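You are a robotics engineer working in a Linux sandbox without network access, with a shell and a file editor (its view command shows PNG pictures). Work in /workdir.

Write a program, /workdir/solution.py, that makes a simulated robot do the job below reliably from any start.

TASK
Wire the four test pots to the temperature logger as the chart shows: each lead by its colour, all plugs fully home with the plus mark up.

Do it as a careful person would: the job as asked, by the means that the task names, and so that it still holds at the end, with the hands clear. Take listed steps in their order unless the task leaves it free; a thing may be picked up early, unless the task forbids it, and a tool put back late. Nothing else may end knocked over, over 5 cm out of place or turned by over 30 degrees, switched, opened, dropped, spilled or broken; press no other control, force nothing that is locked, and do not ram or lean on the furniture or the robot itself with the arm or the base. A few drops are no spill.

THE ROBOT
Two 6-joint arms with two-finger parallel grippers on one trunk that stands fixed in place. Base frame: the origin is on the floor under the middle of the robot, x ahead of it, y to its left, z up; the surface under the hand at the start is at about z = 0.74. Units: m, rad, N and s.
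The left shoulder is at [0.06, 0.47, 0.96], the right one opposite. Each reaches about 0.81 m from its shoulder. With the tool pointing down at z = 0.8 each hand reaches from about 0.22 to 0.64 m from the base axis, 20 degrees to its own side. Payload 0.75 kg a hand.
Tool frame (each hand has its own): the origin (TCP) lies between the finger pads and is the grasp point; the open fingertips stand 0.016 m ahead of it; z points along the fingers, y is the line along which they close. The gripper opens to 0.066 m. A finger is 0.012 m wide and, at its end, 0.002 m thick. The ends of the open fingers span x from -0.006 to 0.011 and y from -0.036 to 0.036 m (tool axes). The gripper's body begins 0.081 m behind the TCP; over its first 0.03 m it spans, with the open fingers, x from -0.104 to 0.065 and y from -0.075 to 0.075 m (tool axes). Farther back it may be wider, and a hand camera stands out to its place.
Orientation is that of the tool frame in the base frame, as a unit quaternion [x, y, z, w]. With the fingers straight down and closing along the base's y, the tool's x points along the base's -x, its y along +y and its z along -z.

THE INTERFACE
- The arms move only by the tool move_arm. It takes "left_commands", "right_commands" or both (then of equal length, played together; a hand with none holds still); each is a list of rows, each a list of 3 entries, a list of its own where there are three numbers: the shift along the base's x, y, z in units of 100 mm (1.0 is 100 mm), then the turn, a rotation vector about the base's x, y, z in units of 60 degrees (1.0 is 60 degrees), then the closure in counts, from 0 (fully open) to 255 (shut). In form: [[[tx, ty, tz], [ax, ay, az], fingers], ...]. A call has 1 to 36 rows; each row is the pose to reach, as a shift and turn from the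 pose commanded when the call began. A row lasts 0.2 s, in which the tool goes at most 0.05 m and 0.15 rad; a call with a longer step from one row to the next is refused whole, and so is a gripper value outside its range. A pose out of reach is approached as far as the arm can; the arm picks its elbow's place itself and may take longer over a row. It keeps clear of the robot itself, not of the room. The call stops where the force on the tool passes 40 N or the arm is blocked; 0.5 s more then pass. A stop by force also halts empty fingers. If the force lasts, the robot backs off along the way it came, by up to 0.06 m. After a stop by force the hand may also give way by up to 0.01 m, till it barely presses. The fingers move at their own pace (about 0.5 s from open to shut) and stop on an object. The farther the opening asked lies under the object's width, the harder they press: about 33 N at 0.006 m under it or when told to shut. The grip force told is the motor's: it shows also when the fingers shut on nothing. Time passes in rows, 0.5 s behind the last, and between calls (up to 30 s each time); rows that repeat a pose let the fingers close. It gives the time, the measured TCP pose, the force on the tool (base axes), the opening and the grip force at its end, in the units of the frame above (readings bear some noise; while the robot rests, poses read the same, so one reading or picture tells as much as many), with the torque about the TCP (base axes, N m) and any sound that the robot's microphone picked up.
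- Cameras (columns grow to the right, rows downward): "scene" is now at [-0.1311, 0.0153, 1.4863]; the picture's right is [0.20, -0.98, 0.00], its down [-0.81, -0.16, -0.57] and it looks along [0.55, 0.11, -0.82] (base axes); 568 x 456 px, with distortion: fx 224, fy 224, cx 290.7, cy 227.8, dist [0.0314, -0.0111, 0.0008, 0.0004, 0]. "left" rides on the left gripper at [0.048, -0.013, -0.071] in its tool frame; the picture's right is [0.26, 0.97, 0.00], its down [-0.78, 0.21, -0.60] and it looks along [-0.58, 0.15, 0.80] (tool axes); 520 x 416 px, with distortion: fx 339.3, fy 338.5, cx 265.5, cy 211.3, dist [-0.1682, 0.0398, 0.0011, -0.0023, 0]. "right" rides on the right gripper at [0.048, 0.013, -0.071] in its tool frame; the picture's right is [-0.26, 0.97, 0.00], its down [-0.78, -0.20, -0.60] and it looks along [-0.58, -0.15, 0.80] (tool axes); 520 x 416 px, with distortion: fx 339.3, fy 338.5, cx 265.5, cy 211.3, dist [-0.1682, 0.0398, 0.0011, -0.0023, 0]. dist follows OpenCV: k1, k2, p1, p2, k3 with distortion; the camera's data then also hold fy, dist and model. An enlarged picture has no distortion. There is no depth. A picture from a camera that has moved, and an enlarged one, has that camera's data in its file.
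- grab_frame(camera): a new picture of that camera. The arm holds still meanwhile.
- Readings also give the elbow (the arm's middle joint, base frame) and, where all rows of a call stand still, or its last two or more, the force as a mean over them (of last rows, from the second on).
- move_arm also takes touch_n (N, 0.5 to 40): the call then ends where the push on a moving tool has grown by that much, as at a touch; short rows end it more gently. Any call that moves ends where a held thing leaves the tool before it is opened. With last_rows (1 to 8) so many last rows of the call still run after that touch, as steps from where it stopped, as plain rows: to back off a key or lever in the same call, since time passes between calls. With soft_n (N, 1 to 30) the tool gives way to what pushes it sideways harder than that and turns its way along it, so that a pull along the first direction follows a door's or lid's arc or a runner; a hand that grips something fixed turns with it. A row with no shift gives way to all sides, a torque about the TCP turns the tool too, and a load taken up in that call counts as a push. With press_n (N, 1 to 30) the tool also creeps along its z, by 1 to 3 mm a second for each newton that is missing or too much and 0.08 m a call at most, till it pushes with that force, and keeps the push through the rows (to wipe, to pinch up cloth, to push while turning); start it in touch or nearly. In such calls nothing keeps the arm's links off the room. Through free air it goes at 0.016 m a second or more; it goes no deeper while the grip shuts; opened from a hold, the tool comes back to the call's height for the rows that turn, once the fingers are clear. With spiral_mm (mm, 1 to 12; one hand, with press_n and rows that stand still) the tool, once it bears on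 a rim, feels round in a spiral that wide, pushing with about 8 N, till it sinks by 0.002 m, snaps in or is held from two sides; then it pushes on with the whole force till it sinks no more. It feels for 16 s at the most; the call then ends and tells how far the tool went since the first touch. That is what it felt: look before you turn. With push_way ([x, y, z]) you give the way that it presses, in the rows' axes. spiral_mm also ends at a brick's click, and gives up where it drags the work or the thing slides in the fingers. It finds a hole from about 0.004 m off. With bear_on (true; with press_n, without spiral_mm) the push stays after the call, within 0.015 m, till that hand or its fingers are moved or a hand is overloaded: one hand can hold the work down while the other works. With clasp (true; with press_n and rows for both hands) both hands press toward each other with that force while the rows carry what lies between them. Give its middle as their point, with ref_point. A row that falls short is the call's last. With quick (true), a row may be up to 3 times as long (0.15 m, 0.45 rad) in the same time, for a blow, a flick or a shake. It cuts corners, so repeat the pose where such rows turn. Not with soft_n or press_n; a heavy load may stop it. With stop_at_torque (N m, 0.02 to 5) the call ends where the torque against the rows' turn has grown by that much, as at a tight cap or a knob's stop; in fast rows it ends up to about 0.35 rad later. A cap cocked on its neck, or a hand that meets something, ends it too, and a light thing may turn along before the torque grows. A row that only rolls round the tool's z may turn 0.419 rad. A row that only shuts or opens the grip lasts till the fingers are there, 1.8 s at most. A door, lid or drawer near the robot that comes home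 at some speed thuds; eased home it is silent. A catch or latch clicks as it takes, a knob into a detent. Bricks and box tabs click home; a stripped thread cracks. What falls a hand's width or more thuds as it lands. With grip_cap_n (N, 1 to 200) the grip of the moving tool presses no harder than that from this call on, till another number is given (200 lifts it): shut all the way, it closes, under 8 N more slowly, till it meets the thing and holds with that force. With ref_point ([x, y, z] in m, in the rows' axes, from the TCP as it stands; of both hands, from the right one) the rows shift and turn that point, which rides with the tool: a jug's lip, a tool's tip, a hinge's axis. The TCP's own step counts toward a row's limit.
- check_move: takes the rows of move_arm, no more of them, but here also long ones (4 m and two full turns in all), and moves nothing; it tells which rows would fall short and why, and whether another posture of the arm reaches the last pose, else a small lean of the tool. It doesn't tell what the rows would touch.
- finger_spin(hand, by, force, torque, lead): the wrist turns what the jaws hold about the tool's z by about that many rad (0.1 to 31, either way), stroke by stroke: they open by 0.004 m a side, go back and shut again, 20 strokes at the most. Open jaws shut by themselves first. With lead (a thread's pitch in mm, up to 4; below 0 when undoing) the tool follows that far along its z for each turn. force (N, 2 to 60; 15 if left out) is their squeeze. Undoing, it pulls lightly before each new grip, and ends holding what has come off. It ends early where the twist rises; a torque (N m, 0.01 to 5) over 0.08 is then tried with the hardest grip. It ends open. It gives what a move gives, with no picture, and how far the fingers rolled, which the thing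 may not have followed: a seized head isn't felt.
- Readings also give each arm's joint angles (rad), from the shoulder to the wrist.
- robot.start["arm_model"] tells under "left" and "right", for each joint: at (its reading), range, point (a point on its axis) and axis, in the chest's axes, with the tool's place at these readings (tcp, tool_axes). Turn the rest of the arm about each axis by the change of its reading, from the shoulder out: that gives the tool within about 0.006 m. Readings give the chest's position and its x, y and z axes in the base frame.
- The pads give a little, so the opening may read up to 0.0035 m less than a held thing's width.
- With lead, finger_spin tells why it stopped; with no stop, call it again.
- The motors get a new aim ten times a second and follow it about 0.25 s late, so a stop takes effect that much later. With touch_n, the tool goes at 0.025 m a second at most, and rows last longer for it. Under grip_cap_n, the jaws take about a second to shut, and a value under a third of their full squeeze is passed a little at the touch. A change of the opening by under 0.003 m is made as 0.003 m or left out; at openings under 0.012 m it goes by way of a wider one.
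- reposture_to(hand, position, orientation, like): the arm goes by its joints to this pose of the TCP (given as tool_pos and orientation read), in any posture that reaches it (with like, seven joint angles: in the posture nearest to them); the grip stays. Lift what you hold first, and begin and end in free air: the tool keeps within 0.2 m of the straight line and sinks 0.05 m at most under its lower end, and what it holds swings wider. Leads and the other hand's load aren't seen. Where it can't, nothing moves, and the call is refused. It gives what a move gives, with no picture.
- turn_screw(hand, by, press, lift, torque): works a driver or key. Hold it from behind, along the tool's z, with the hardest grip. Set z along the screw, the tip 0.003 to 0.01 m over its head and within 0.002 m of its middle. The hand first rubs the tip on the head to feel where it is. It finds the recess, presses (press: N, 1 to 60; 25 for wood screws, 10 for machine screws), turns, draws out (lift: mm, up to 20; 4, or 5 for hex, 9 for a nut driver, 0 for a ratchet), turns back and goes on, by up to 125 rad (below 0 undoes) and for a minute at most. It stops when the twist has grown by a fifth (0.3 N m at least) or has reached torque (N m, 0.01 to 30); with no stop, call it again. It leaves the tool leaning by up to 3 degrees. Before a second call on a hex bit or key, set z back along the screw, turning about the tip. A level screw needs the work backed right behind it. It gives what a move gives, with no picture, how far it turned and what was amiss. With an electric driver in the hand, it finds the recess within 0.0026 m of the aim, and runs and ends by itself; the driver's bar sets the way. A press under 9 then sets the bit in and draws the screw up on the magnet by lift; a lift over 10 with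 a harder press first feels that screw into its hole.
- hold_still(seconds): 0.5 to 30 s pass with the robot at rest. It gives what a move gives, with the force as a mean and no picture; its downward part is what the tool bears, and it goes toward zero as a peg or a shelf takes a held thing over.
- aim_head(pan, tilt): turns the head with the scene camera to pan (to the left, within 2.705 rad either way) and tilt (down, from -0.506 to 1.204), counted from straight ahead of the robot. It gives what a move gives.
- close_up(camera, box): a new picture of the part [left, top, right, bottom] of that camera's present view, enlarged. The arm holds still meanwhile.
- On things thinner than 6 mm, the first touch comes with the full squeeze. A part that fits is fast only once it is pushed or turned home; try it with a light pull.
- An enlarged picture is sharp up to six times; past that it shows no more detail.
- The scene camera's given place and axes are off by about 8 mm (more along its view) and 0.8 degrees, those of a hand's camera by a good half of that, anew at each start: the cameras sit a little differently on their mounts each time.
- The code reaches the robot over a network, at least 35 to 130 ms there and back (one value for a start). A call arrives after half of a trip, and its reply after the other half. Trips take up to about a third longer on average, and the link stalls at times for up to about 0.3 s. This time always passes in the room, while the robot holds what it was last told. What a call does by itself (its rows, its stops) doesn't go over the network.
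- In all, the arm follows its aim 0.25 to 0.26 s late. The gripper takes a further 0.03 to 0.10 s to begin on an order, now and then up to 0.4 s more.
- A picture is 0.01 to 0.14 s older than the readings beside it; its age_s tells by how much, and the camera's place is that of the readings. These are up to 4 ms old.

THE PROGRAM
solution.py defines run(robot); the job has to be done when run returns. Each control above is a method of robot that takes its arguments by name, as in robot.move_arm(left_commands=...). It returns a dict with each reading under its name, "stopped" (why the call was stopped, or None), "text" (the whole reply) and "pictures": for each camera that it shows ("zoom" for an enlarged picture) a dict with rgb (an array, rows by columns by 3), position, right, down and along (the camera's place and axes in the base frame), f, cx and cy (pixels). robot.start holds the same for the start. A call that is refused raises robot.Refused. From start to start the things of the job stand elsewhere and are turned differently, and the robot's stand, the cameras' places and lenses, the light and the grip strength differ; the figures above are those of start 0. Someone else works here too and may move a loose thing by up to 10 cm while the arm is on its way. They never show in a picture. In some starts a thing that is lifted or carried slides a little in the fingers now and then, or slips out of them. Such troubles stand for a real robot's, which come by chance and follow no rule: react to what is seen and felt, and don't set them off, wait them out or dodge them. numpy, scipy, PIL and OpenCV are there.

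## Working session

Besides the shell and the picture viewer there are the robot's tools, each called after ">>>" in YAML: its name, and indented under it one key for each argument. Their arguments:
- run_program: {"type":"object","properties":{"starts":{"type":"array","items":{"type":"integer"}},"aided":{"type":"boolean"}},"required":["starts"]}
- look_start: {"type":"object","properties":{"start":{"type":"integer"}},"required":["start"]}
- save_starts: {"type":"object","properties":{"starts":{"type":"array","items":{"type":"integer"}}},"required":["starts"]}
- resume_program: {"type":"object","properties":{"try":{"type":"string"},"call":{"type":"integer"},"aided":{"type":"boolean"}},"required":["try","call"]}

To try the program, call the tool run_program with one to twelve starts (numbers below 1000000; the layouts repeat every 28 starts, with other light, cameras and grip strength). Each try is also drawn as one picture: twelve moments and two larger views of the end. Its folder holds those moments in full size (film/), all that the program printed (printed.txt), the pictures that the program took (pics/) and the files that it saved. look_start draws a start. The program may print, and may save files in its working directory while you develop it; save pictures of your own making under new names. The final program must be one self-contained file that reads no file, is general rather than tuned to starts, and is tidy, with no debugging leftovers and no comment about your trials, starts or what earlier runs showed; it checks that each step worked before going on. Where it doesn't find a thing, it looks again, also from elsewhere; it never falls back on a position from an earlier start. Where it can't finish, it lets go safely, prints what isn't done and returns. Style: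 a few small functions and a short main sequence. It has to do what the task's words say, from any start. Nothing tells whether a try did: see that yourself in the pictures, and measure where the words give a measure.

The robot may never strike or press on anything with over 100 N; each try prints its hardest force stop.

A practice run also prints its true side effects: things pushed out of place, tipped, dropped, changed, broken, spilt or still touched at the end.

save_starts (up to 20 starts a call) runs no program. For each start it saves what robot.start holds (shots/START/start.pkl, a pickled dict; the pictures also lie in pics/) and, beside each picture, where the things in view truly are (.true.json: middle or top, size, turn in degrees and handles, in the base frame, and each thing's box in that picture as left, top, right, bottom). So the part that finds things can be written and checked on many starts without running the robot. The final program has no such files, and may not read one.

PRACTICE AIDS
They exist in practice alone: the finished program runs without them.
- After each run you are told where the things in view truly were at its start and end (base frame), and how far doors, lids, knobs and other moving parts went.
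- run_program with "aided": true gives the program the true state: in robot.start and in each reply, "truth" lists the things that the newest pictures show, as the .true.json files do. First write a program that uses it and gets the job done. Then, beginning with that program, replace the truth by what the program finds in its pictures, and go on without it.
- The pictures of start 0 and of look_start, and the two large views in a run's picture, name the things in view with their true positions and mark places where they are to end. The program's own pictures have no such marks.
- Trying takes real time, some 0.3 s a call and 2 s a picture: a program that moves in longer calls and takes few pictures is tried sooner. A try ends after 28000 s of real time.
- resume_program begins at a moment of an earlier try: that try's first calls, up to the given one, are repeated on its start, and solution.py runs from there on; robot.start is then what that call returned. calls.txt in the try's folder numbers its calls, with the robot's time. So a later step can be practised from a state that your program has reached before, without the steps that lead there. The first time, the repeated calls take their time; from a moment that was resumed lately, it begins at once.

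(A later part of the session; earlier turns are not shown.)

```bash
cd /workdir && sed -n 850,1240p core.py
```

```text
            socket = fit_holes(view, socket, (2, 0.1))
    return socket


def depth(arm, socket):
    return (inv(socket) @ arm.pose @ arm.held)[0, 3]


def feed_in(arm, socket):
    """Feeds the pins into the holes in small steps, each of which steers against the error that the last one left."""
    stalls = 0
    for _ in range(16):
        x, y, z = (inv(socket) @ arm.pose @ arm.held)[:3, 3]
        if x > -0.0115 or stalls > 2:
            break
        arm.nudge(socket[:3, :3] @ (1.5 * MM, -0.6 * y, -0.6 * z))
        stalls += x > -0.0155 and depth(arm, socket) < x + 0.6 * MM


def press_home(arm, socket):
    """Pushes straight on, harder and harder; tells whether the plug snapped in."""
    for force in np.arange(3.5, 32, 3.5):
        if depth(arm, socket) < (-0.0135 if force < 12 else -0.0117):
            break
        with contextlib.suppress(Setback):
            arm.push(socket @ frame((depth(arm, socket) + MM, 0, 0)), force)
        if "snap" in arm.heard:
            return True
    return False


def draw_out(arm, socket):
    """Pulls the pins straight out of the holes."""
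    for force in np.arange(1, 24, 2):
        if depth(arm, socket) > -0.016:
            arm.push(socket @ frame((depth(arm, socket) - 2 * MM, 0, 0)), -force)
    arm.glide(arm.joints)


def plug_in(arm, bench, colour, name):
    """Brings the held plug before its socket, lines it up and presses it home."""
    guess = arm.shift @ bench.sockets[name]

    def look_from(aside):
        carry(arm, guess @ frame((-STAND_OFF, arm.mount[1, 3], -0.004)) @ frame(aside), arm.shift @ bench.row)
        return sight_socket(arm, colour, name, guess)

    socket = first_to_work(look_from, np.array([(0, 0, 0), (0, 0, -12), (0, 15, -12), (0, -15, -12)]) * MM)
    for attempt, (y, z) in enumerate(AIMS):
        try:
            socket = line_up(arm, colour, socket, (0.042, 0.03, 0.023) if attempt else (0.06, 0.04, 0.029, 0.022))
            feed_in(arm, socket @ frame((0, y, z)))
            if press_home(arm, socket):
                return
        finally:
            if "snap" not in arm.heard and arm.gap > 0.02:
                draw_out(arm, socket)
    raise Setback(f"the {colour} plug did not go into {name}")


def let_go(arm):
    """Takes all load off the hand, opens it and draws it up and away."""
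    arm.held = None
    arm.glide(arm.joints)
    arm.open_to(max(0.04, arm.gap))
    back = 0.04 * (arm.pose[0, 3] > 0.38)
    arm.move(frame((-back / 8, 0, 0.025)) @ arm.pose, frame((-back, 0, 0.07)) @ arm.pose)
    arm.grip = 0
    arm.park()


# ---------------------------------------------------------------- leads

class Lead:
    """A lead's sockets and plugs from left to right; `home` and `loose` tell which ends are done and which can be taken."""

    def __init__(self, bench, colour):
        self.colour = colour
        self.names = sorted(bench.chart[colour], key=ROW.get, reverse=True)
        self.goals = [bench.sockets[name] for name in self.names]
        self.home, self.failures = set(), np.zeros((2, 2, len(TILTS)))

    def find(self, bench):
        """Looks up both plugs on the bench and follows the lead between them; tells whether they are there."""
        held = [end for end in (0, 1) if bench.holds(self.names[end], self.colour)]
        self.home &= set(held)
        plugs = bench.loose(self.colour, 2 - len(self.home))
        self.stuck = [end for end in held if end not in self.home][:2 - len(self.home) - len(plugs)]
        lying = [end for end in (0, 1) if end not in self.home and end not in self.stuck]
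        plugs = dict(zip(lying, plugs))
        self.ends = [plugs.get(end, goal @ frame((-0.006 * (end in self.stuck), 0, 0))) for end, goal in enumerate(self.goals)]
        self.loose = self.stuck + lying if len(plugs) == len(lying) else []
        self.cells = bench.trace(self.colour, self.ends)
        if len(plugs) == 2 and cv2.contourArea(self.cells.astype(np.float32), True) < 0:
            self.ends, self.cells = self.ends[::-1], self.cells[::-1]
        cells = self.cells[np.linspace(TAIL / GRID, len(self.cells) - 1 - TAIL / GRID, 2 * len(LOOP)).astype(int)]
        whole = len(self.cells) * GRID > 0.25 or bench.hidden[tuple(cells.T)].any()
        self.line = bench.grid[tuple(cells.T)][:, :2] if whole else None
        return len(plugs) == len(lying)

    def meets(self, other, where):
        """The places along this lead and the other, from 0 to 1, at which they meet within a part of the map."""
        meeting = (norm(self.cells[:, None] - other.cells, axis=2) < 2.5) & where[tuple(self.cells.T)][:, None]
        return np.argwhere(meeting) / [len(self.cells), len(other.cells)]


def courses(plugs):
    """For pairs of plugs, as (x, y, heading), the lead between them, bent as little as may be from its loop at rest."""
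    share = (np.arange(len(LOOP)) + 0.5) / len(LOOP)
    give = np.minimum.outer(share, share) - np.outer(share, share)
    tails = along(plugs, [-TAIL])[:, :, 0]
    headings = rest = LOOP + plugs[..., 2] @ [1 - share, share]
    for _ in range(10):
        steps = -LEAD / len(LOOP) * np.stack([np.cos(headings), np.sin(headings)], -1)
        slopes = steps[..., ::-1] * [-1, 1]
        miss = tails[:, 1] - tails[:, 0] - steps.sum(1) + (slopes * (headings - rest)[..., None]).sum(1)
        pull = np.linalg.solve(slopes.swapaxes(1, 2) @ give @ slopes + 1e-6 * np.eye(2), miss[..., None])
        headings = (headings + rest + (give @ slopes @ pull)[..., 0]) / 2
    return tails[:, :1] + np.cumsum(np.repeat(steps / 2, 2, 1), 1)


def along(plugs, xs):
    """Points on the axes of plugs that are given as (x, y, heading)."""
    return plugs[..., None, :2] + np.stack([np.cos(plugs[..., 2:]) * xs, np.sin(plugs[..., 2:]) * xs], -1)


class Shapes:
    """The ways in which a lead may lie between two of some places, and how these bear on each other.

    touch[shape, shape]: whether they overlap.  room[shape, place]: how far the shape keeps from a plug there.
    side[shape, place]: whether the shape has a strand to the left (1) and to the right (2) of the place.
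    """

    def __init__(self, plugs, lines, places):
        bodies, body = along(plugs, [0.002, -0.012, -0.026, -0.04]), [0.004, 0.011, 0.011, 0.002]
        self.points = points = (np.hstack([bodies[:, 0], lines, bodies[:, 1, ::-1]]) @ [1, 1j]).astype(np.complex64)
        widths = np.r_[body, np.zeros(lines.shape[1]), body[::-1]].astype(np.float32)
        grips = (along(places, [-0.028, -0.014, 0]) @ [1, 1j]).astype(np.complex64)
        self.room = np.transpose([np.min([(abs(points - point) - widths).min(1) for point in grip], 0) for grip in grips])
        self.touch, self.side = np.zeros((len(plugs),) * 2, bool), np.zeros(self.room.shape, np.uint8)
        ends, middles = along(plugs, [-0.014])[:, :, 0], grips[:, 1]
        for x in np.arange(0.15, 0.6, 0.015):
            strip = np.where(abs(points.real - x) < 0.0075, points.imag, np.nan)
            left, right = np.fmax.reduce(strip, 1), np.fmin.reduce(strip, 1)
            self.touch |= (left[:, None] > right) & (right[:, None] < left)
            here = abs(middles.real - x) < 0.0076
            aside = np.c_[left, right, np.where(ends[..., 0] < x, ends[..., 1], np.nan)][..., None] - middles.imag[here]
            self.side[:, here] = (aside > 0).any(1) + 2 * (aside < 0).any(1)

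    def crossings(self, shape):
        """How often each shape crosses this one."""
        def parted(one, other):
            leftward = (np.diff(one)[..., None].conj() * (other[..., None, :] - one[..., :-1, None])).imag > 0
            return np.diff(leftward)

        return (parted(self.points, self.points[shape]) & parted(self.points[shape], self.points).swapaxes(1, 2)).sum((1, 2))


def across(side, other_side):
    """Whether a strand of a lead runs between places on these sides of it."""
    return (side != other_side) & (side | other_side == 3)


# ---------------------------------------------------------------- planning

class Model:
    """Foresees what moves cost. A state tells at which places each lead's plugs are, and which lead lies under which.

    The places are the sockets (0 to 7), where the plugs are now (8 to 15), and the spots on the table.
    `strains` tells for each place how awkward it is to hold a plug there, as it is and at each of the TURNS.
    """

    def __init__(self, leads, poses, strains, lifters):
        places = np.array([(*pose[:2, 3], yaw(pose)) for pose in poses])
        self.start = np.array([[2 * index + end + 8 * (end in lead.loose) for end in (0, 1)] for index, lead in enumerate(leads)])
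        self.lifters, self.xs, self.loose = lifters, places[:, 0], np.arange(len(places)) >= 8
        self.kinds = np.r_[[0] * 8, [1] * 8, 2 + (places[16:, 1] + 0.45) // 0.08 * 2 + (places[16:, 0] > 0.335)].astype(int)
        self.apart, leftward = norm(places[:, None, :2] - places[:, :2], axis=2), places[:, None, 1] - places[:, 1]
        allowed = (self.apart > 0.055) & (self.apart < SPAN) & (leftward > 0.025 + 0.03 * (self.loose[:, None] & self.loose))
        allowed[1:16:2] = allowed[:, 0:16:2] = False
        allowed[tuple(self.start.T)] = allowed[range(0, 8, 2), range(1, 8, 2)] = True
        self.stretch = np.where(allowed, (np.maximum(self.apart - 0.22, 0) / 0.13) ** 2 * (self.loose[:, None] | self.loose), np.inf)
        turned = np.digitize(self.apart, TURNING_SPANS) * np.where(leftward > 0, 1, -1) * self.loose[:, None]
        turned[self.start, self.start[:, ::-1]] = 0
        self.lay_out(leads, places, allowed, np.where(turned, np.r_[0, TURNS][turned], places[:, 2:]))
        strain = (strains[:, :, None] + strains[:, 0]).min((3, 4))[np.arange(len(places))[:, None], turned]
        self.effort = np.where(strain < 25, 1 + strain / 8 + self.apart[:, None] / 2, np.inf)
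        self.effort[:8] = self.effort[..., 8:16] = np.inf
        self.ahead = np.array([self.costs_ahead(index) for index in range(len(leads))])

    def lay_out(self, leads, places, allowed, headings):
        """Works out a lead's shape for each allowed pair of places; those that are seen on the table are taken as they are."""
        pairs = np.argwhere(allowed)
        self.shape = np.cumsum(allowed).reshape(allowed.shape) - 1
        plugs = np.dstack([places[pairs, :2], headings[pairs, pairs[:, ::-1]]])
        lines = courses(plugs)
        for lead, pair in zip(leads, self.start):
            if lead.line is not None:
                lines[self.shape[tuple(pair)]] = lead.line
        self.shapes = Shapes(plugs, lines, places)
        self.now = self.shape[tuple(self.start.T)]
        self.crosses_once = [self.shapes.crossings(shape) == 1 for shape in self.now]
        self.crowding = (np.maximum(0.045 - self.shapes.room, 0) / 0.016) ** 2 * self.loose

    def costs_ahead(self, index):
        """For each pair of places, what it would cost to wire a lead from there if it were alone."""
        costs = np.full(self.apart.shape, np.inf)
        costs[2 * index, 2 * index + 1] = 0
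        for _ in range(8):
            onward = costs + self.stretch
            costs = np.min([costs, (self.effort + onward.T).min(2), (self.effort + onward).min(2).T], 0)
        if np.isinf(costs[tuple(self.start[index])]):
            costs[:], costs[tuple(self.start[index])] = np.inf, 0
        return costs

    def options(self, at, lead, end):
        """The states and places for which taking a lead's end there is no great detour."""
        onward = np.swapaxes(self.ahead[lead] + self.stretch, 1, end)[at[:, lead, 1 - end]]
        now = self.ahead[lead, at[:, lead, 0], at[:, lead, 1], None]
        return np.nonzero(self.effort[at[:, lead, end], at[:, lead, 1 - end]] + onward < now + 4)

    def move(self, at, under, lead, end, to):
        """For many states at once: the cost of taking a lead's end to a place, and the states that follow."""
        was, partner, before, side = at[:, lead, end], at[:, lead, 1 - end], self.shape[at[..., 0], at[..., 1]], self.shapes.side
        at, under = at.copy(), under.copy()
        at[:, lead, end] = to
        pair = tuple(at[:, lead].T)
        shape, cost = self.shape[pair], self.effort[was, partner, to] + self.stretch[pair]
        back = np.maximum(self.xs[was] - np.minimum(self.xs[to], self.xs[0] - STAND_OFF), 0)
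        for other in (other for other in range(4) if other != lead):
            theirs, plugs = before[:, other], at[:, other].T
            below, above, touch = under[:, lead, other], under[:, other, lead], self.shapes.touch[shape, theirs]
            passes = across(side[theirs, was], side[theirs, to])
            sweeps = (across(side[before[:, lead], plugs], side[shape, plugs]) & self.loose[plugs]).any(0)
            unhooks = below & above & self.lifters[was, other] & (theirs == self.now[other]) & self.crosses_once[other][shape]
            hooks = below & (passes | sweeps) & ~unhooks
            linked = hooks | below & above & ~unhooks
            at_stake = 0.4 + self.loose[plugs].any(0) + self.loose[partner]
            nears, leaves = self.crowding[shape, plugs], self.crowding[before[:, lead], plugs]
            shove = np.clip(back + SAFE_FROM_EDGE - self.xs[plugs], 0, back)
            cost += self.crowding[theirs, was] + self.crowding[theirs, to] + 0.4 * sweeps + unhooks * nears.sum(0)
            cost += (0.6 * nears + 20 * shove * (nears + leaves + sweeps)).sum(0)
            cost += at_stake * (6 * hooks + 4 * (linked & ~touch) + below * (0.3 + 6 * self.apart[was, to]))
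            under[:, lead, other], under[:, other, lead] = below & (touch | linked | unhooks), linked | touch & ~below
        return cost, at, under


def best_of_each(groups, scores, count):
    """The indices of the `count` lowest scores in each group."""
    order = np.lexsort((scores, groups))
    return order[np.arange(len(order)) - np.searchsorted(groups[order], groups[order]) < count]


def best_plan(model, under, used, width=300, margin=12):
    """The cheapest series of moves as rows of (lead, end, place), by a beam search; `used` weighs on doing a move again."""
    at, under, cost, plans = model.start[None], under[None], np.zeros(1), np.zeros((1, 0, 3), int)
    best, least = [], np.inf
    while len(at) and plans.shape[1] < 26:
        options = []
        for lead, end in itertools.product(range(4), (0, 1)):
            states, to = model.options(at, lead, end)
            more, *after = model.move(at[states], under[states], lead, end, to)
            options.append((cost[states] + more + 2 * used[lead, end, to], *after, states, np.outer(to, (0, 0, 1)) + (lead, end, 0)))
        cost, at, under, states, moves = map(np.concatenate, zip(*options))
        ahead = model.ahead[range(4), at[..., 0], at[..., 1]]
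        guess = cost + ahead.sum(1) + (under * (ahead[:, :, None] > 0) * (1.5 + 2 * (ahead[:, None] == 0) + 4 * under.swapaxes(1, 2))).sum((1, 2))
        stages = np.ceil(ahead.sum(1) / 1.2).astype(int)
        leading = np.full(stages.max(initial=0) + 1, least)
        np.minimum.at(leading, stages, guess + margin)
        keep = np.flatnonzero(guess < np.minimum.accumulate(leading)[stages])
        kinds = model.kinds[at[keep]].reshape(-1, 8) @ 32 ** np.arange(8) + under[keep].reshape(-1, 16) @ 2 ** np.arange(40, 56)
        keep = keep[best_of_each(kinds, guess[keep], 1)]
        keep = keep[best_of_each(stages[keep], guess[keep], width)]
        cost, at, under, plans = cost[keep], at[keep], under[keep], np.hstack([plans[states[keep]], moves[keep, None]])
        if len(keep) and not ahead[keep[0]].any():
            best, least = plans[0], cost[0]
    return best


class Planner:
    """Chooses the moves, so that no lead is hooked round another or laid onto a loose plug."""

    def __init__(self, arms, bench):
        self.arms, self.bench = arms, bench
        self.leads = [Lead(bench, colour) for colour in bench.chart]
        widths = np.array([ROW[lead.names[0]] - ROW[lead.names[1]] for lead in self.leads])
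        self.under = widths[:, None] < widths - 0.05
        self.spots = [frame((x, y + 0.02 * (line % 2), TABLE + BODY[2] / 2)) for y in np.arange(-0.44, 0.56, 0.04)
                      for line, x in enumerate(np.arange(bench.row[0, 3] - 0.08, 0.28, -0.045))]
        self.spot_strains = [self.strains(spot) for spot in self.spots]
        self.used = np.zeros((4, 2, 16 + len(self.spots)))

    def survey(self):
        for gaze in GAZES:
            self.bench.survey(gaze)
            if all([lead.find(self.bench) for lead in self.leads]):
                break

    def strains(self, plug):
        """For a plug as it is and at each of the TURNS, and for each arm and tilt: how awkward it is to hold it."""
        at_socket = plug[2, 3] > TABLE + SOCKET_HEIGHT / 2
        poses = [plug] + [frame(apply(plug, MIDDLE), (0, 0, turn)) @ frame(-MIDDLE) for turn in TURNS]
        tools = [[pose @ grasp(tilt) for tilt in TILTS] for pose in poses]
        strains = [[[arm.strain(arm.shift @ tool) + self.bench.clash(tool) / MM for tool in row] for arm in self.arms] for row in tools]
        return np.where(at_socket & (abs(TILTS / DEG - 29) > 8), np.inf, strains + ((TILTS / DEG - 26) / 12) ** 2)

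    def layers(self):
        """Notes which lead lies under which; gives for each place the leads from which the plug there can be unhooked."""
        bench, lifters = self.bench, np.zeros((16 + len(self.spots), 4), bool)
        for (a, lead), (b, other) in itertools.permutations(enumerate(self.leads), 2):
            lower = lead.meets(other, (bench.tints[other.colour] > 0.7) & ~bench.hidden)
            upper = other.meets(lead, (bench.tints[lead.colour] > 0.7) & ~bench.hidden)[:, ::-1]
            self.under[a, b] = len(lower) or self.under[a, b] and len(lead.meets(other, bench.hidden))
            outer_lower, outer_upper = (abs(places - 0.5).sum(1) for places in (lower, upper))
            if len(upper) and outer_upper.max() > outer_lower.max(initial=0) - 0.03:
                lifters[8 + 2 * a + (upper[outer_upper.argmax(), 0] > 0.5), b] = True
        return lifters

    def next_move(self):
        """The first move of the best plan: a lead, its end, a spot or None for the socket, and the strains by arm and tilt."""
        poses = [pose for lead in self.leads for pose in lead.goals] + [pose for lead in self.leads for pose in lead.ends]
        strains = np.array([self.strains(pose) for pose in poses] + self.spot_strains)
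        failures = np.vstack([lead.failures for lead in self.leads])
        strains[8:16, 0] += 2 * failures + 2 * failures.sum(2, keepdims=True) + failures.sum((1, 2), keepdims=True)
        poses += self.spots
        model = self.model = Model(self.leads, poses, strains, self.layers())
        self.poses, self.plan = poses, best_plan(model, self.under, self.used)
        for index, end, to in self.plan[:1]:
            was = model.start[index, end]
            self.used[index, end, to] += to > 7
            self.expected = model.move(model.start[None], self.under[None], index, end, np.array([to]))[2][0]
            room = np.delete(model.shapes.room[model.now, was], index).min()
            return self.leads[index], end, poses[to] if to > 7 else None, strains[was, 0] + strains[to, 0], room < 0.024


# ---------------------------------------------------------------- the job

def move_plug(planner, lead, end, spot, ways, hemmed_in):
    """Takes one end of a lead to a spot on the table or, without one, into its socket."""
    bench, plug = planner.bench, lead.ends[end]
    side, tilt = np.unravel_index(ways.argmin(), ways.shape)
    arm = planner.arms[side]
    try:
        pick(arm, arm.shift @ plug, lead.colour, grasp(TILTS[tilt], 4.5 * MM if hemmed_in else MM))
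        if end in lead.stuck:
            draw_out(arm, arm.pose @ arm.held)
        if spot is None:
            plug_in(arm, bench, lead.colour, lead.names[end])
            lead.home.add(end)
        else:
            put_down(arm, arm.shift @ spot, arm.shift @ bench.row)
        lead.failures[:], planner.under = 0, planner.expected
    except Setback as setback:
        print(f"trying again: {setback}")
        lead.failures[end, side, tilt] += 1
        if arm.held is not None and arm.gap > 0.02:
            with contextlib.suppress(Setback):
                set_aside(arm, arm.shift @ bench.row)
    first_to_work(let_go, 3 * [arm])


def wire_up(robot, arms):
    """Does the job; gives the sockets that are still open."""
    for arm in arms:
        arm.park()
        arm.calibrate()
    bench = first_to_work(lambda gaze: Bench(robot, gaze), GAZES)
    for arm in arms:
        first_to_work(lambda back: get_bearings(arm, bench, back), (0.125, 0.15, 0.11))
        arm.park()
    planner = Planner(arms, bench)
    planner.survey()
    for _ in range(45):
        move = planner.next_move()
        if move is None or sum(lead.failures.sum() for lead in planner.leads) > 8:
            break
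        move_plug(planner, *move)
        planner.survey()
    return [name for lead in planner.leads for end, name in enumerate(lead.names) if end not in lead.home]


def run(robot):
    arms = [Arm(robot, side) for side in ("left", "right")]
    try:
        still_open = wire_up(robot, arms)
        print(f"not done: no plug is home in {', '.join(still_open)}" if still_open else "all eight plugs are home")
    except (Setback, robot.Refused) as trouble:
        print(f"not done: the wiring was broken off, as {trouble}")
        for arm in arms:
            with contextlib.suppress(Setback, robot.Refused):
                let_go(arm)
```

```bash
cd /workdir && cat dbg.py stub.py rec.py; for s in 334 335; do echo == $s; ls runs/030_start$s; tail -20 runs/030_start$s/printed.txt; tail -8 runs/030_start$s/log.txt; tail -5 runs/030_start$s/calls.txt; done
```

```text
"""development only: overlays and printing"""
import core, cv2, numpy as np, os, sys
from core import *
np.set_printoptions(precision=1,suppress=True,linewidth=200)
def show(T): v=offset(np.eye(4),T); return f'{v[:3]*1000} {v[3:]/DEG}'
OUT='ov'; count=[0]; LOG=[None]; ROBOT=[None]
def log(*a):
    if LOG[0] is None: LOG[0]=open('log.txt','w')
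    print(f'#{ROBOT[0].n}',*a,file=LOG[0],flush=True)
def save(im,tag):
    os.makedirs(OUT,exist_ok=True); count[0]+=1
    cv2.imwrite(f'{OUT}/{ROBOT[0].n:03d}{tag}.jpg',im[::-1,::-1,::-1] if im.shape[1]<=520 else im[...,::-1],[1,90])
def P(p): return tuple(int(round(v*16)) for v in p)
def draw_plug(im,view,pose,col=(255,0,0)):
    pts=view.project(apply(pose,SHELL)); h=cv2.convexHull(np.round(pts*16).astype(np.int32))
    cv2.polylines(im,[h],True,col,1,cv2.LINE_AA,4)
    for m in (PLUS,MINUS,(PIN,0.0055,0),(PIN,-0.0055,0)): cv2.circle(im,P(view.project(apply(pose,m))),32,col,1,cv2.LINE_AA,4)
state={}; surveys=[]
import pickle
def unders(p,u): return ','.join(f'{p.leads[a].colour[0]}<{p.leads[b].colour[0]}' for a,b in np.argwhere(u))
def plan_text(p):
    s=p.model; at,u=s.start[None],p.under[None]; o=[]; tot=0
    for l,e,to in p.plan:
        c,at,u=s.move(at,u,l,e,np.array([to])); q=p.poses[to]; tot+=c[0]
        o.append(f"{p.leads[l].colour[0]}{'LR'[e]}>"+('*' if to<8 else f'{q[0,3]*100:.0f},{q[1,3]*100:.0f}')+(f'({c[0]:.1f})' if c[0]>3 else ''))
    return f'c{tot:.1f} '+' '.join(o)
def wrap(obj,name,after=None,before=None):
    if not hasattr(obj,name): return
    f=getattr(obj,name)
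    def g(*a,**k):
        if before: before(*a,**k)
        try: r=f(*a,**k)
        except Setback as e:
            log(name,'FAILED',e); raise
        if after: after(r,*a,**k)
        return r
    setattr(obj,name,g)
def hook(robot):
    ROBOT[0]=robot; LOG[0]=None; surveys.clear()
    if state.get('hooked'): return
    state['hooked']=True
    f0,s0=core.fit_plug,core.find_socket
    def fit_plug(view,guess,colour,*a,**k):
        im=view.rgb.copy(); hand=im.shape[1]<=520
        try: r=f0(view,guess,colour,*a,**k)
        except Setback:
            draw_plug(im,view,guess,(0,0,255)); save(im,'plugfail'); raise
        if hand: draw_plug(im,view,r[0]); save(im,'plug'); state['plug']=(view,r[0])
        if not r[1]: log('  no plus')
        return r
    def find_socket(view,guess,socket,*a,**k):
        im=view.rgb.copy(); im[view.clear==0,2]//=2
        def draw(p,col):
            for m in core.marks_of(socket): cv2.circle(im,P(view.project(apply(p,(0,m[0]*MM,m[1]*MM)))),32,col,1,cv2.LINE_AA,4)
        mine=state.get('plug',(None,))[0] is view
        try: r=s0(view,guess,socket,*a,**k)
        except Setback:
            if mine: log('   sock none','at',show(inv(guess)@state['plug'][1]))
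            draw(guess,(0,0,255)); save(im,'sockfail'); raise
        if im.shape[1]<=520: log('   sock',r[1],show(inv(guess)@r[0]),*(['at',show(inv(r[0])@state['plug'][1])] if mine else []))
        draw(r[0],(255,0,0)); save(im,'sock'); return r
    core.fit_plug=fit_plug; core.find_socket=find_socket
    h0=core.fit_holes
    def fit_holes(view,guess,*a,**k):
        im=view.rgb.copy(); im[view.clear==0,2]//=2
        def draw(p,col):
            for y,z,area,_ in HOLES:
                t=np.linspace(0,6.28,9); r=np.sqrt(area/np.pi)
                for q in view.project(apply(p,np.c_[0*t,y+r*np.cos(t),r*np.sin(t)]*MM)): cv2.circle(im,P(q),8,col,1,cv2.LINE_AA,4)
        try: r=h0(view,guess,*a,**k)
        except Setback:
            log('   holes none','at',show(inv(guess)@state['plug'][1])); draw(guess,(0,0,255)); save(im,'holesfail'); raise
        log('   holes',(inv(guess)@r)[:3,3]*1000,'at',show(inv(r)@state['plug'][1])); state['sock']=r
        draw(r,(255,0,0)); save(im,'holes'); return r
    core.fit_holes=fit_holes
    wrap(core,'get_bearings',lambda r,arm,*a: log('bearings',arm.side,(arm.shift[:3,3]*1000),'err',arm.error/DEG,'mount',(arm.mount-arm.given_mount)[:3,3]*1000))
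    wrap(core,'read_chart',lambda r,*a: log('chart',r))
    wrap(core,'sight_plug',lambda r,arm,guess,*a: log('   plug',(inv(guess)@r)[:3,3]*1000,round(yaw(inv(guess)@r)/DEG),'q',arm.joints[2:5].round(2).tolist()))
    def b(arm,plug,colour,hold,*a): state['hold']=hold; log(' pick',arm.side,colour,round(np.arctan2(hold[0,2],-hold[2,2])/DEG),'tip',round(apply(hold,FINGERTIP)[2]*1000+6.35,1))
    wrap(core,'pick',lambda r,arm,*a: log('  held',show(state['hold']@arm.held),'gap',arm.gap),b)
    def b(arm,bench,colour,name,*a): log(' plug_in',name)
    wrap(core,'plug_in',lambda r,*a: log(' HOME'),b)
    def a_(_,arm,r): state['s']=r; log('  entered',show(inv(r)@arm.pose@arm.held),arm.force,'held',show(state['hold']@arm.held),'q',arm.joints[2:5].round(2).tolist())
    wrap(core,'feed_in',a_)
    def b(arm,socket): state['s']=socket; log('  draw_out')
    wrap(core,'draw_out',None,b)
    def a_(r,arm,*a):
        log('   push',round(float(a[1]),1),show(inv(state['s'])@arm.pose@arm.held),arm.force,arm.heard)
    wrap(core.Arm,'push',a_)
    def a_(r,arm,*a):
        if arm.heard and 'snap' not in arm.heard: log('  HEARD',arm.heard)
    wrap(core.Arm,'send',a_)
    wrap(core,'put_down',lambda r,arm,spot,*a: log('  put',show(inv(spot)@arm.pose@arm.held),arm.force))
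    def a_(r,p,*a):
        if r:
            lead,end,spot=r[:3]
            log('PLAN',f'[{unders(p,p.under)}]',f'n{len(p.plan)}',plan_text(p))
            log('MOVE',lead.colour,lead.names[end],'from',(lead.ends[end][:2,3]*1000).round(),round(yaw(lead.ends[end])/DEG),'to','socket' if spot is None else (spot[:2,3]*1000).round(),*(['STUCK'] if lead.stuck else []),*(['hemmed'] if r[4] else []))
        draw_map(p.bench,p.leads,r); surveys.append((ROBOT[0].n,p.bench.row,[dict(t.__dict__) for t in p.bench.tiles])); pickle.dump(surveys,open('surveys.pkl','wb'))
    wrap(core.Planner,'next_move',a_)
    def a_(r,lead,*a):
        if not r: log('MISSING',lead.colour)
    wrap(core.Lead,'find',a_)
    def b(arm,t): state['c']=(ROBOT[0].n,offset(arm.pose,t)[:3]*1000)
    wrap(core.Arm,'creep',lambda r,arm,t: log('   creep',ROBOT[0].n-state['c'][0],state['c'][1],offset(arm.pose,t)[:3]*1000,arm.force),b)
    wrap(core,'sight_held'); wrap(core,'sight_socket')
def draw_map(bench,leads,move=None):
    g=table_grid((0.2,0.6),(-0.5,0.6),1.4*MM)
    im=np.max([t.sample(g) for t in bench.tiles],0)[::-1,::-1].copy()
    px=lambda p: P(((g[0,-1,1]-p[1])/1.4/MM,(g[-1,0,0]-p[0])/1.4/MM))
    def box(T,col): cv2.polylines(im,[np.array([px(apply(T,(x,y,0))) for x,y in ((0,.0125),(.015,0),(0,-.0125),(-.034,-.0125),(-.034,.0125))])],True,col,1,cv2.LINE_AA,4)
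    for l in leads:
        for e in l.loose: box(l.ends[e],(0,0,0))
    if move:
        l,e,spot=move[:3]; to=l.goals[e] if spot is None else spot
        box(to,(255,0,0)); cv2.line(im,px(l.ends[e][:3,3]),px(to[:3,3]),(255,0,0),1,cv2.LINE_AA,4)
    cv2.putText(im,str(ROBOT[0].n),(4,16),0,0.55,(255,0,0),1); save(im,'map')
import sys; sys.path.insert(0,'/workdir')
import core, dbg
from rec import Rec
def run(robot):
    robot=Rec(robot); dbg.hook(robot); core.run(robot)
"""development only: records every call and reply; replays them"""
import pickle, numpy as np, cv2, time
class Rec:
    def __init__(s,robot):
        s._r=robot; s.start=robot.start; s.Refused=robot.Refused; s.f=open('rec.pkl','wb'); s._dump(('start',{},robot.start)); s.n=0; s.truth=robot.start.get('truth')
    def _dump(s,e):
        r=dict(e[2]); r['pictures']={k:{**v,'rgb':cv2.imencode('.png',v['rgb'])[1]} for k,v in r.get('pictures',{}).items()}
        pickle.dump((e[0],e[1],r),s.f); s.f.flush()
    def __getattr__(s,name):
        def call(**kw):
            r=getattr(s._r,name)(**kw); s.n+=1; s.last=r
            if r.get('truth'): s.truth=r['truth']
            s._dump((name,kw,r)); return r
        return call
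def load(run):
    out=[]
    with open(f'/workdir/runs/{run}/rec.pkl','rb') as f:
        while True:
            try: e=pickle.load(f)
            except EOFError: break
            for v in e[2]['pictures'].values(): v['rgb']=cv2.imdecode(v['rgb'],1)
            out.append(e)
    return out
class Replay:
    class Refused(Exception): pass
    def __init__(s,run):
        s.log=load(run); s.start=s.log[0][2]; s.n=0; s.truth=s.start.get('truth')
    def __getattr__(s,name):
        def call(**kw):
            s.n+=1
            if s.n>=len(s.log): raise SystemExit('end of record')
            e=s.log[s.n]
            if e[0]!=name: raise SystemExit(f'diverged at {s.n}: {name} for {e[0]}')
            s.last=e[2]
            if e[2].get('truth'): s.truth=e[2]['truth']
            return e[2]
        return call
== 334
calls.txt
film
film.png
log.txt
ov
pics
printed.txt
rec.pkl
solution.py
surveys.pkl
#22    plug [ 4.   1.3 -3.6] 2 q [1.94, -0.55, 0.56]
#24    plug [ 0.8 -0.3 -0.4] 0 q [1.89, -0.51, 0.49]
#27    plug [-0.5 -0.4  0.1] 0 q [1.89, -0.53, 0.46]
#31    creep 3 [ 0.7  2.2 -0.3] [-0.6  0.7  0.2] [-5.  -8.2  3.4]
#35    creep 4 [ -0.6   0.7 -11.8] [ 0.   0.1 -2.6] [ -8.9 -11.1  13.3]
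#37   held [ 0.2 -0.5 -1.6] [ 1.  -1.  -0.1] gap 0.0239
#42    creep 4 [  0.2  -0.5 -20.9] [-0.5  0.5  0.8] [-3.9 -5.6  2.9]
#42   put [ 0.4 -0.8 -0.9] [-0.6  0.3 -0.4] [-3.9 -5.6  2.9]
45 87.4 s move_arm
46 90.8 s move_arm
47 90.8 s close_up
48 90.9 s close_up
49 91.0 s close_up
== 335
calls.txt
film
film.png
log.txt
ov
pics
printed.txt
rec.pkl
solution.py
#11 chart {'yellow': ('pot 1', 'CH 3'), 'green': ('pot 2', 'CH 1'), 'orange': ('pot 3', 'CH 4'), 'purple': ('pot 4', 'CH 2')}
#13    sock 20 [ -8.5 -24.5  -2.1] [-1.5  1.1 -1. ]
#13 bearings left [  0.7 -17.7   1.5] err [-0.1  0.7 -1.3  0.1  2.2 -1.1] mount [ 2.9 -0.7  3.1]
#16    sock 18 [ -1.1 -18.6  -1.2] [-4.2 -0.7  2.9]
#16 bearings right [ -3.4 -14.7   2.7] err [ 0.4 -0.3  0.3 -0.8 -0.6  6. ] mount [ 1.3 -2.3 -1.7]
16 25.3 s close_up
17 31.0 s move_arm
18 32.6 s close_up
19 32.7 s close_up
20 32.9 s close_up
```

```bash
cd /workdir && grep -v -E "^#[0-9]+ +(plug|holes|push|sock) " runs/030_start310/log.txt | cut -c1-200 | head -120
```

```text
#11 chart {'yellow': ('pot 1', 'CH 3'), 'green': ('pot 2', 'CH 1'), 'orange': ('pot 3', 'CH 4'), 'purple': ('pot 4', 'CH 2')}
#13 bearings left [-30.8  21.4  -2. ] err [-1.2  0.4 -0.7  3.1  1.2 -1.6] mount [-0.4 -1.  -1.3]
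#16 bearings right [-27.9 -24.9  -1.4] err [-0.2 -0.2  0.5  0.3 -0.8 -3.5] mount [ 5.3 -2.2 -3.4]
#20 PLAN [g<p,p<g] n15 c24.8 gL>39,-12(4.3) yR>* yL>* pL>43,-2 pR>* pL>* gL>34,-2 gR>39,-8 gL>39,20 gR>* gL>* oR>39,4 oL>34,10 oR>* oL>*
#20 MOVE green pot 2 from [ 454. -276.] -20 to [ 386. -120.]
#20  pick right green 26 tip 1.0
#29    creep 1 [ 0.4  0.6 -2.2] [ 0.6  0.4 -0.1] [-4.1 -4.4  3.4]
#31    creep 2 [  0.6   0.4 -12.1] [ 0.  -0.1 -1.2] [-8.5 -6.3 11. ]
#33   held [-0.1 -0.3 -0.7] [0.2 0.4 0.2] gap 0.024
#37    creep 3 [ -2.1   1.3 -15.2] [0.1 0.9 0.6] [-2.7 -8.5  5.8]
#37   put [-0.1 -1.1 -0.6] [-0.4 -0.  -0.3] [-2.7 -8.5  5.8]
#44 PLAN [g<p] n14 c20.6 pL>43,-2 pR>* pL>* yR>* gL>34,-2 gR>39,-8 yL>* gL>39,20 gR>* gL>* oR>39,4 oL>34,10 oR>* oL>*
#44 MOVE purple CH 2 from [472. -50.] 20 to [431. -20.]
#44  pick right purple 26 tip 1.0
#53    creep 1 [ 0.7 -0.4 -2.1] [ 0.8 -1.   0.3] [-5.6 -7.7  3.4]
#57    creep 4 [  0.8  -1.  -11.7] [-0.9 -2.  -1.5] [ 1.   5.5 10.9]
#59   held [-1.7 -0.8 -0.2] [-0.6 -0.2 -2.1] gap 0.024
#63    creep 3 [ -1.7   1.4 -15.9] [-0.1 -0.6  0.3] [ -5.5 -11.2   7. ]
#63   put [ 0.2  0.5 -0.1] [-0.7 -0.6  0.1] [ -5.5 -11.2   7. ]
#70 PLAN [g<p] n13 c19.3 pR>* pL>* yR>* gL>34,-2 gR>39,-8 yL>* gL>39,20 gR>* gL>* oR>39,4 oL>34,10 oR>* oL>*
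#70 MOVE purple pot 4 from [ 493. -126.] 0 to socket
#70  pick right purple 26 tip 1.0
#80    creep 2 [-1.  -0.9 -3.2] [ 0.7 -1.   0.2] [1.4 2.3 2.5]
#84    creep 4 [  0.7  -1.  -11.8] [ 1.6 -0.6 -1.2] [-8.6 -3.6 12.1]
#86   held [ 1.  -0.4 -1. ] [ 0.2  0.8 -0.5] gap 0.0238
#86  plug_in pot 4
#104   entered [-10.7   0.4  -0.1] [-0.1 -0.1  0.5] [-12.6  -4.6   5.6] held [ 1.1 -0.4 -1. ] [ 0.1  0.8 -0.5] q [1.9, -0.62, 0.38]
#108  HOME
#115 PLAN [g<p] n13 c19.4 pL>39,-0 pL>* yR>* gL>34,-2 gR>39,-8 yL>* gL>39,20 gR>* gL>* oR>39,4 oL>34,10 oR>* oL>*
#115 MOVE purple CH 2 from [423. -13.] 60 to [386.  -0.]
#115  pick right purple 22 tip 1.0
#127    creep 4 [2.7 2.1 0. ] [0.6 0.6 2. ] [-5.3 -5.5  1.2]
#131    creep 4 [  0.6   0.6 -10. ] [-2.  -1.6 -1.5] [-0.1  0.4  7.1]
#133   held [-1.7 -0.5 -1.2] [ 0.   0.5 -0.9] gap 0.024
#137    creep 3 [ -1.9   1.4 -14.5] [-0.5 -0.4 -1.2] [ -4.2 -11.5   9. ]
#137   put [ 0.8 -0.2  1.6] [-2.1 -1.2  0. ] [ -4.2 -11.5   9. ]
#144 PLAN [g<p] n12 c17.8 pL>* gL>34,-2 gR>39,-8 yR>* yL>* gL>39,20 gR>* gL>* oR>39,4 oL>34,10 oR>* oL>*
#144 MOVE purple CH 2 from [387.   9.] 40 to socket
#144  pick left purple 26 tip 1.0
#146 sight_plug FAILED the purple plug is not where it was
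#146 pick FAILED the purple plug is not where it was
#153 PLAN [g<p] n12 c18.1 pL>* gL>34,-2 gR>39,-8 yR>* yL>* gL>39,20 gR>* gL>* oR>39,4 oL>34,10 oR>* oL>*
#153 MOVE purple CH 2 from [387.   9.] 40 to socket
#153  pick left purple 22 tip 1.0
#155 sight_plug FAILED the purple plug is not where it was
#155 pick FAILED the purple plug is not where it was
#162 PLAN [g<p] n12 c18.6 pL>* gL>34,-2 gR>39,-8 yR>* yL>* gL>39,20 gR>* gL>* oR>39,4 oL>34,10 oR>* oL>*
#162 MOVE purple CH 2 from [387.   9.] 40 to socket
#162  pick left purple 30 tip 1.0
#164 sight_plug FAILED the purple plug is not where it was
#164 pick FAILED the purple plug is not where it was
#171 PLAN [g<p] n12 c19.1 pL>* gL>34,-2 gR>39,-8 yR>* yL>* gL>39,20 gR>* gL>* oR>39,4 oL>34,10 oR>* oL>*
#171 MOVE purple CH 2 from [387.   9.] 40 to socket
#171  pick left purple 33 tip 1.0
#173 sight_plug FAILED the purple plug is not where it was
#173 pick FAILED the purple plug is not where it was
#180 PLAN [g<p] n12 c19.5 pL>*(3.3) gL>34,-2 gR>39,-8 yR>* yL>* gL>39,20 gR>* gL>* oR>39,4 oL>34,10 oR>* oL>*
#180 MOVE purple CH 2 from [387.   9.] 40 to socket
#180  pick left purple 26 tip 1.0
#182 sight_plug FAILED the purple plug is not where it was
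#182 pick FAILED the purple plug is not where it was
#189 PLAN [g<p] n12 c19.9 pL>*(3.7) gL>34,-2 yR>* yL>* gR>39,-8 gL>39,20 gR>* gL>* oR>39,4 oL>34,10 oR>* oL>*
#189 MOVE purple CH 2 from [387.   9.] 40 to socket
#189  pick left purple 22 tip 1.0
#191 sight_plug FAILED the purple plug is not where it was
#191 pick FAILED the purple plug is not where it was
#198 PLAN [g<p] n12 c20.3 pL>*(4.1) gL>34,-2 gR>39,-8 yR>* yL>* gL>39,20 gR>* gL>* oR>39,4 oL>34,10 oR>* oL>*
#198 MOVE purple CH 2 from [387.   9.] 40 to socket
#198  pick left purple 36 tip 1.0
#200 sight_plug FAILED the purple plug is not where it was
#200 pick FAILED the purple plug is not where it was
#207 PLAN [g<p] n12 c20.7 pL>*(4.5) gL>34,-2 gR>39,-8 yR>* yL>* gL>39,20 gR>* gL>* oR>39,4 oL>34,10 oR>* oL>*
#207 MOVE purple CH 2 from [387.   9.] 40 to socket
#207  pick left purple 30 tip 1.0
#209 sight_plug FAILED the purple plug is not where it was
#209 pick FAILED the purple plug is not where it was
#216 PLAN [g<p] n13 c20.9 pL>34,2(3.1) pL>* gL>34,-2 gR>39,-8 yR>* yL>* gL>39,20 gR>* gL>* oR>39,4 oL>34,10 oR>* oL>*
#216 MOVE purple CH 2 from [387.   9.] 40 to [341.  20.]
#216  pick right purple 22 tip 1.0
#225    creep 1 [ 0.3  0.3 -1.5] [0.5 0.1 0. ] [-5.  -7.7  3.3]
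#229    creep 4 [  0.5   0.1 -12. ] [-0.1 -1.3 -1.5] [-4.9 -7.  10.6]
#231   held [-0.9 -0.5 -1.2] [-0.4  0.8 -0.6] gap 0.0238
#236    creep 4 [ -0.4   1.1 -15.4] [-0.9 -1.  -1.3] [-2.4 -9.5 11.1]
#236   put [1.2 0.7 1.6] [-1.2 -1.1  0.1] [-2.4 -9.5 11.1]
#243 PLAN [g<p] n12 c18.5 pL>* gL>34,-2 gR>39,-8 yR>* yL>* gL>39,20 gR>* gL>* oR>39,4 oL>34,10 oR>* oL>*
#243 MOVE purple CH 2 from [335.  31.] 50 to socket
#243  pick left purple 22 tip 1.0
#245 sight_plug FAILED the purple plug is not where it was
#245 pick FAILED the purple plug is not where it was
#252 PLAN [g<p] n12 c19.1 pL>* gL>34,-2 gR>39,-8 yR>* yL>* gL>39,20 gR>* gL>* oR>39,4 oL>34,10 oR>* oL>*
#252 MOVE purple CH 2 from [335.  31.] 50 to socket
#252  pick left purple 26 tip 1.0
#254 sight_plug FAILED the purple plug is not where it was
#254 pick FAILED the purple plug is not where it was
#261 PLAN [g<p] n12 c19.7 pL>*(3.5) gL>34,-2 gR>39,-8 yR>* yL>* gL>39,20 gR>* gL>* oR>39,4 oL>34,10 oR>* oL>*
#261 MOVE purple CH 2 from [337.  27.] 40 to socket
#261  pick left purple 22 tip 1.0
#263 sight_plug FAILED the purple plug is not where it was
#263 pick FAILED the purple plug is not where it was
#270 PLAN [g<p] n12 c20.1 pL>*(3.9) gL>34,-2 gR>39,-8 yR>* yL>* gL>39,20 gR>* gL>* oR>39,4 oL>34,10 oR>* oL>*
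#270 MOVE purple CH 2 from [335.  31.] 50 to socket
#270  pick left purple 26 tip 1.0
#272 sight_plug FAILED the purple plug is not where it was
#272 pick FAILED the purple plug is not where it was
#279 PLAN [g<p] n12 c20.7 pL>*(4.5) gL>34,-2 yR>* yL>* gR>39,-8 gL>39,20 gR>* gL>* oR>39,4 oL>34,10 oR>* oL>*
#279 MOVE purple CH 2 from [337.  27.] 40 to socket
#279  pick left purple 22 tip 1.0
#281 sight_plug FAILED the purple plug is not where it was
#281 pick FAILED the purple plug is not where it was
#288 PLAN [g<p] n13 c21.3 pL>39,4(3.6) pL>* gL>34,-2 gR>39,-8 yR>* yL>* gL>39,20 gR>* gL>* oR>39,4 oL>34,10 oR>* oL>*
#288 MOVE purple CH 2 from [335.  31.] 50 to [386.  40.]
#288  pick right purple 13 tip 1.0
#297    creep 1 [ 0.5 -0.9 -2.3] [-0.3  0.  -0. ] [0.4 2.  3.1]
#299    creep 2 [ -0.3   0.  -12. ] [ 0.1  0.4 -1.2] [-2.7 -5.5  7.8]
#301   held [ 0.9 -0.7 -1.2] [-0.8  0.7 -1. ] gap 0.024
#304    creep 2 [  0.5  -0.4 -12.9] [ 1.   0.3 -0.5] [-1.1  0.1  4.6]
#304   put [-0.9 -0.5  0.7] [-1.1 -0.6  0.1] [-1.1  0.1  4.6]
#311 PLAN [g<p] n12 c17.7 pL>* gL>34,-2 gR>39,-8 yR>* yL>* gL>39,20 gR>* gL>* oR>39,4 oL>34,10 oR>* oL>*
#311 MOVE purple CH 2 from [379.  49.] 40 to socket
#311  pick left purple 26 tip 1.0
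```

```bash
cd /workdir && head -8 runs/030_start310/log.txt | cut -c1-200; ls runs/030_start310/ov | head; python3 -c "
import cv2,numpy as np,glob
fs=sorted(glob.glob('runs/030_start310/ov/01*sock.jpg'))+sorted(glob.glob('runs/030_start310/ov/00*sock.jpg'))
print(fs)
ims=[cv2.imread(f) for f in fs]
ims=[cv2.resize(i,(650,520)) for i in ims]
cv2.imwrite('v/a.png',np.hstack(ims))
"; grep -h bearings runs/0{27,29,30}*/log.txt | cut -c1-60 | paste - - | head -40
```

```text
#11 chart {'yellow': ('pot 1', 'CH 3'), 'green': ('pot 2', 'CH 1'), 'orange': ('pot 3', 'CH 4'), 'purple': ('pot 4', 'CH 2')}
#13    sock 15 [-36.    6.4   3.2] [-0.3 -1.3 -2.9]
#13 bearings left [-30.8  21.4  -2. ] err [-1.2  0.4 -0.7  3.1  1.2 -1.6] mount [-0.4 -1.  -1.3]
#16    sock 19 [-26.1 -26.5   0.6] [ 2.   0.3 -2.8]
#16 bearings right [-27.9 -24.9  -1.4] err [-0.2 -0.2  0.5  0.3 -0.8 -3.5] mount [ 5.3 -2.2 -3.4]
#20 PLAN [g<p,p<g] n15 c24.8 gL>39,-12(4.3) yR>* yL>* pL>43,-2 pR>* pL>* gL>34,-2 gR>39,-8 gL>39,20 gR>* gL>* oR>39,4 oL>34,10 oR>* oL>*
#20 MOVE green pot 2 from [ 454. -276.] -20 to [ 386. -120.]
#20  pick right green 26 tip 1.0
007sock.jpg
013sock.jpg
016sock.jpg
020map.jpg
022plug.jpg
024plug.jpg
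027plug.jpg
033plug.jpg
044map.jpg
046plug.jpg
['runs/030_start310/ov/013sock.jpg', 'runs/030_start310/ov/016sock.jpg', 'runs/030_start310/ov/007sock.jpg']
#13 bearings left [15.1 11.1  3.2] err [ 0.8  0.4 -0.7 -2.3 	#16 bearings right [ 7.9 13.4  1.9] err [ 0.9  1.1 -2.  -2.9
#13 bearings left [ 1.8  6.2 -2. ] err [-1.   0.6 -1.2  2.7 	#16 bearings right [ 1.  13.4 -0. ] err [ 0.  -0.3  0.7 -0.2
#13 bearings left [ 8.8 -1.5 -0.7] err [ 0.5 -0.1  0.1 -1.3 	#16 bearings right [ 6.3 -0.  -1.9] err [-0.7  0.3 -0.6  1.8
#13 bearings left [ 6.3 -9.8  4. ] err [ 0.7  0.9 -1.8 -2.1 	#16 bearings right [-0.7 -7.   1.5] err [ 0.9  0.6 -1.2 -2.5
#13 bearings left [ -3.8 -13.6   2.5] err [ 0.9  0.3 -0.6 -2	#16 bearings right [-8.7 -3.3 -1.6] err [-1.2  0.7 -1.4  3.2
#13 bearings left [-18.5  -0.8  -0.4] err [ 0.5 -0.3  0.5 -1	#16 bearings right [-21.8  -0.2  -3.1] err [-0.6  0.2 -0.3  
#13 bearings left [-6.8 -6.5  0.5] err [ 1.1 -0.1  0.2 -2.8 	#16 bearings right [ 0.4 -2.3 -0.3] err [ 0.6 -0.7  1.  -1. 
#13 bearings left [-6.3  6.2  2.9] err [ 0.5  0.4 -1.  -1.3 	#16 bearings right [-13.3   9.5  -0.4] err [ 0.3  1.3 -2.3 -
#13 bearings left [-7.6 -8.2  0.4] err [-1.1  1.2 -2.3  2.9 	#16 bearings right [-4.2  0.7 -2.2] err [-0.1  0.8 -1.4 -0.3
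#13 bearings left [ 3.9  0.1 -0.5] err [ 0.1 -0.6  1.   0.1 	#16 bearings right [-4.2 -2.6  2.5] err [ 2.3  0.1 -0.3 -6.3
#13 bearings left [ 6.3 -4.3 -2.6] err [ 0.3 -0.3  0.5 -0.5 	#16 bearings right [-0.4 -2.6  2.6] err [ 0.2  0.2 -0.5 -0.5
#13 bearings left [ 2.5 -1.3  4.8] err [ 1.4  0.4 -0.9 -3.6 	#16 bearings right [ 7.9 -1.9 -2.4] err [ 0.3 -0.7  1.3 -0.5
#13 bearings left [-14.4   3.3   0.4] err [ 0.3  0.1 -0.3 -0	#16 bearings right [-10.7  12.7   4.9] err [ 1.3  0.9 -1.7 -
#13 bearings left [11.1  7.8  2.4] err [ 1.3 -0.5  0.9 -3.4 	#16 bearings right [2.8 8.9 2. ] err [ 0.1  0.7 -1.3 -0.6  2
#13 bearings left [-4.5 12.8  0. ] err [ 1.9 -0.1  0.1 -5.2 	#16 bearings right [-6.6  3.8  0.7] err [ 0.9  0.3 -0.6 -2.5
#13 bearings left [1.8 8.4 2.2] err [ 2.  -0.3  0.5 -5.3 -0.	#16 bearings right [-6.5  5.7  1.6] err [-1.   0.4 -0.6  2.5
#13 bearings left [-6.2  2.9  0.8] err [ 0.4  0.3 -0.6 -1.2 	#16 bearings right [-7.8  3.8  0.3] err [ 0.8 -0.5  1.1 -2.2
#13 bearings left [-20.8   5.2  -0.5] err [-0.2  0.8 -1.6  0	#16 bearings right [-14.6  11.3   0.7] err [ 0.3 -0.3  0.4 -
#13 bearings left [-30.8  21.4  -2. ] err [-1.2  0.4 -0.7  3	#16 bearings right [-27.9 -24.9  -1.4] err [-0.2 -0.2  0.5  
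#13 bearings left [ 7.4 10.4  2.9] err [ 0.6  0.7 -1.4 -2.  	#16 bearings right [-0.  15.   2.2] err [ 1.   0.4 -0.9 -2.7
#13 bearings left [ 1.8 11.1  0.2] err [ 0.7  0.7 -1.4 -2.  	#16 bearings right [-1.5 16.   2.6] err [ 1.   0.6 -1.3 -2.9
#13 bearings left [ 7.8 15.1  1. ] err [-0.1 -0.5  0.9  0.5 	#16 bearings right [ 2.9 20.8  0.8] err [ 0.2  0.5 -1.  -0.6
#13 bearings left [ 5.6 -0.7  0.9] err [ 0.2  0.4 -0.9 -0.4 	#16 bearings right [0.8 3.1 2.6] err [ 1.   0.7 -1.3 -3.1  2
#13 bearings left [21.4 16.4 -0.1] err [-0.5  0.6 -1.1  1.2 	#16 bearings right [21.4 24.   1.3] err [ 1.3  0.3 -0.7 -3.7
#13 bearings left [ -7.5 -10.5   2. ] err [ 1.5 -0.7  1.2 -3	#16 bearings right [-12.4  -8.7   0.5] err [-0.   0.6 -1.2 -
#13 bearings left [-3.9 16.8 -0.2] err [ 1.4 -0.6  1.2 -3.7 	#16 bearings right [-7.6 20.9 -2.8] err [-0.7  0.8 -1.7  1.8
#13 bearings left [11.5 10.3 -3.8] err [ 0.5 -0.6  1.2 -1.3 	#16 bearings right [12.1  6.4  3.1] err [ 1.3 -0.   0.1 -3.6
#13 bearings left [-4.7 13.3  0.8] err [ 2.1 -0.5  0.9 -5.6 	#16 bearings right [-7.6 11.   2. ] err [-1.   0.5 -0.9  2.5
#13 bearings left [-22.3  18.    2.3] err [ 1.   0.2 -0.5 -2	#16 bearings right [-27.8  22.1   1.4] err [ 0.9  1.  -1.9 -
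#13 bearings left [  0.7 -17.7   1.5] err [-0.1  0.7 -1.3  0	#16 bearings right [ -3.4 -14.7   2.7] err [ 0.4 -0.3  0.3 -
```

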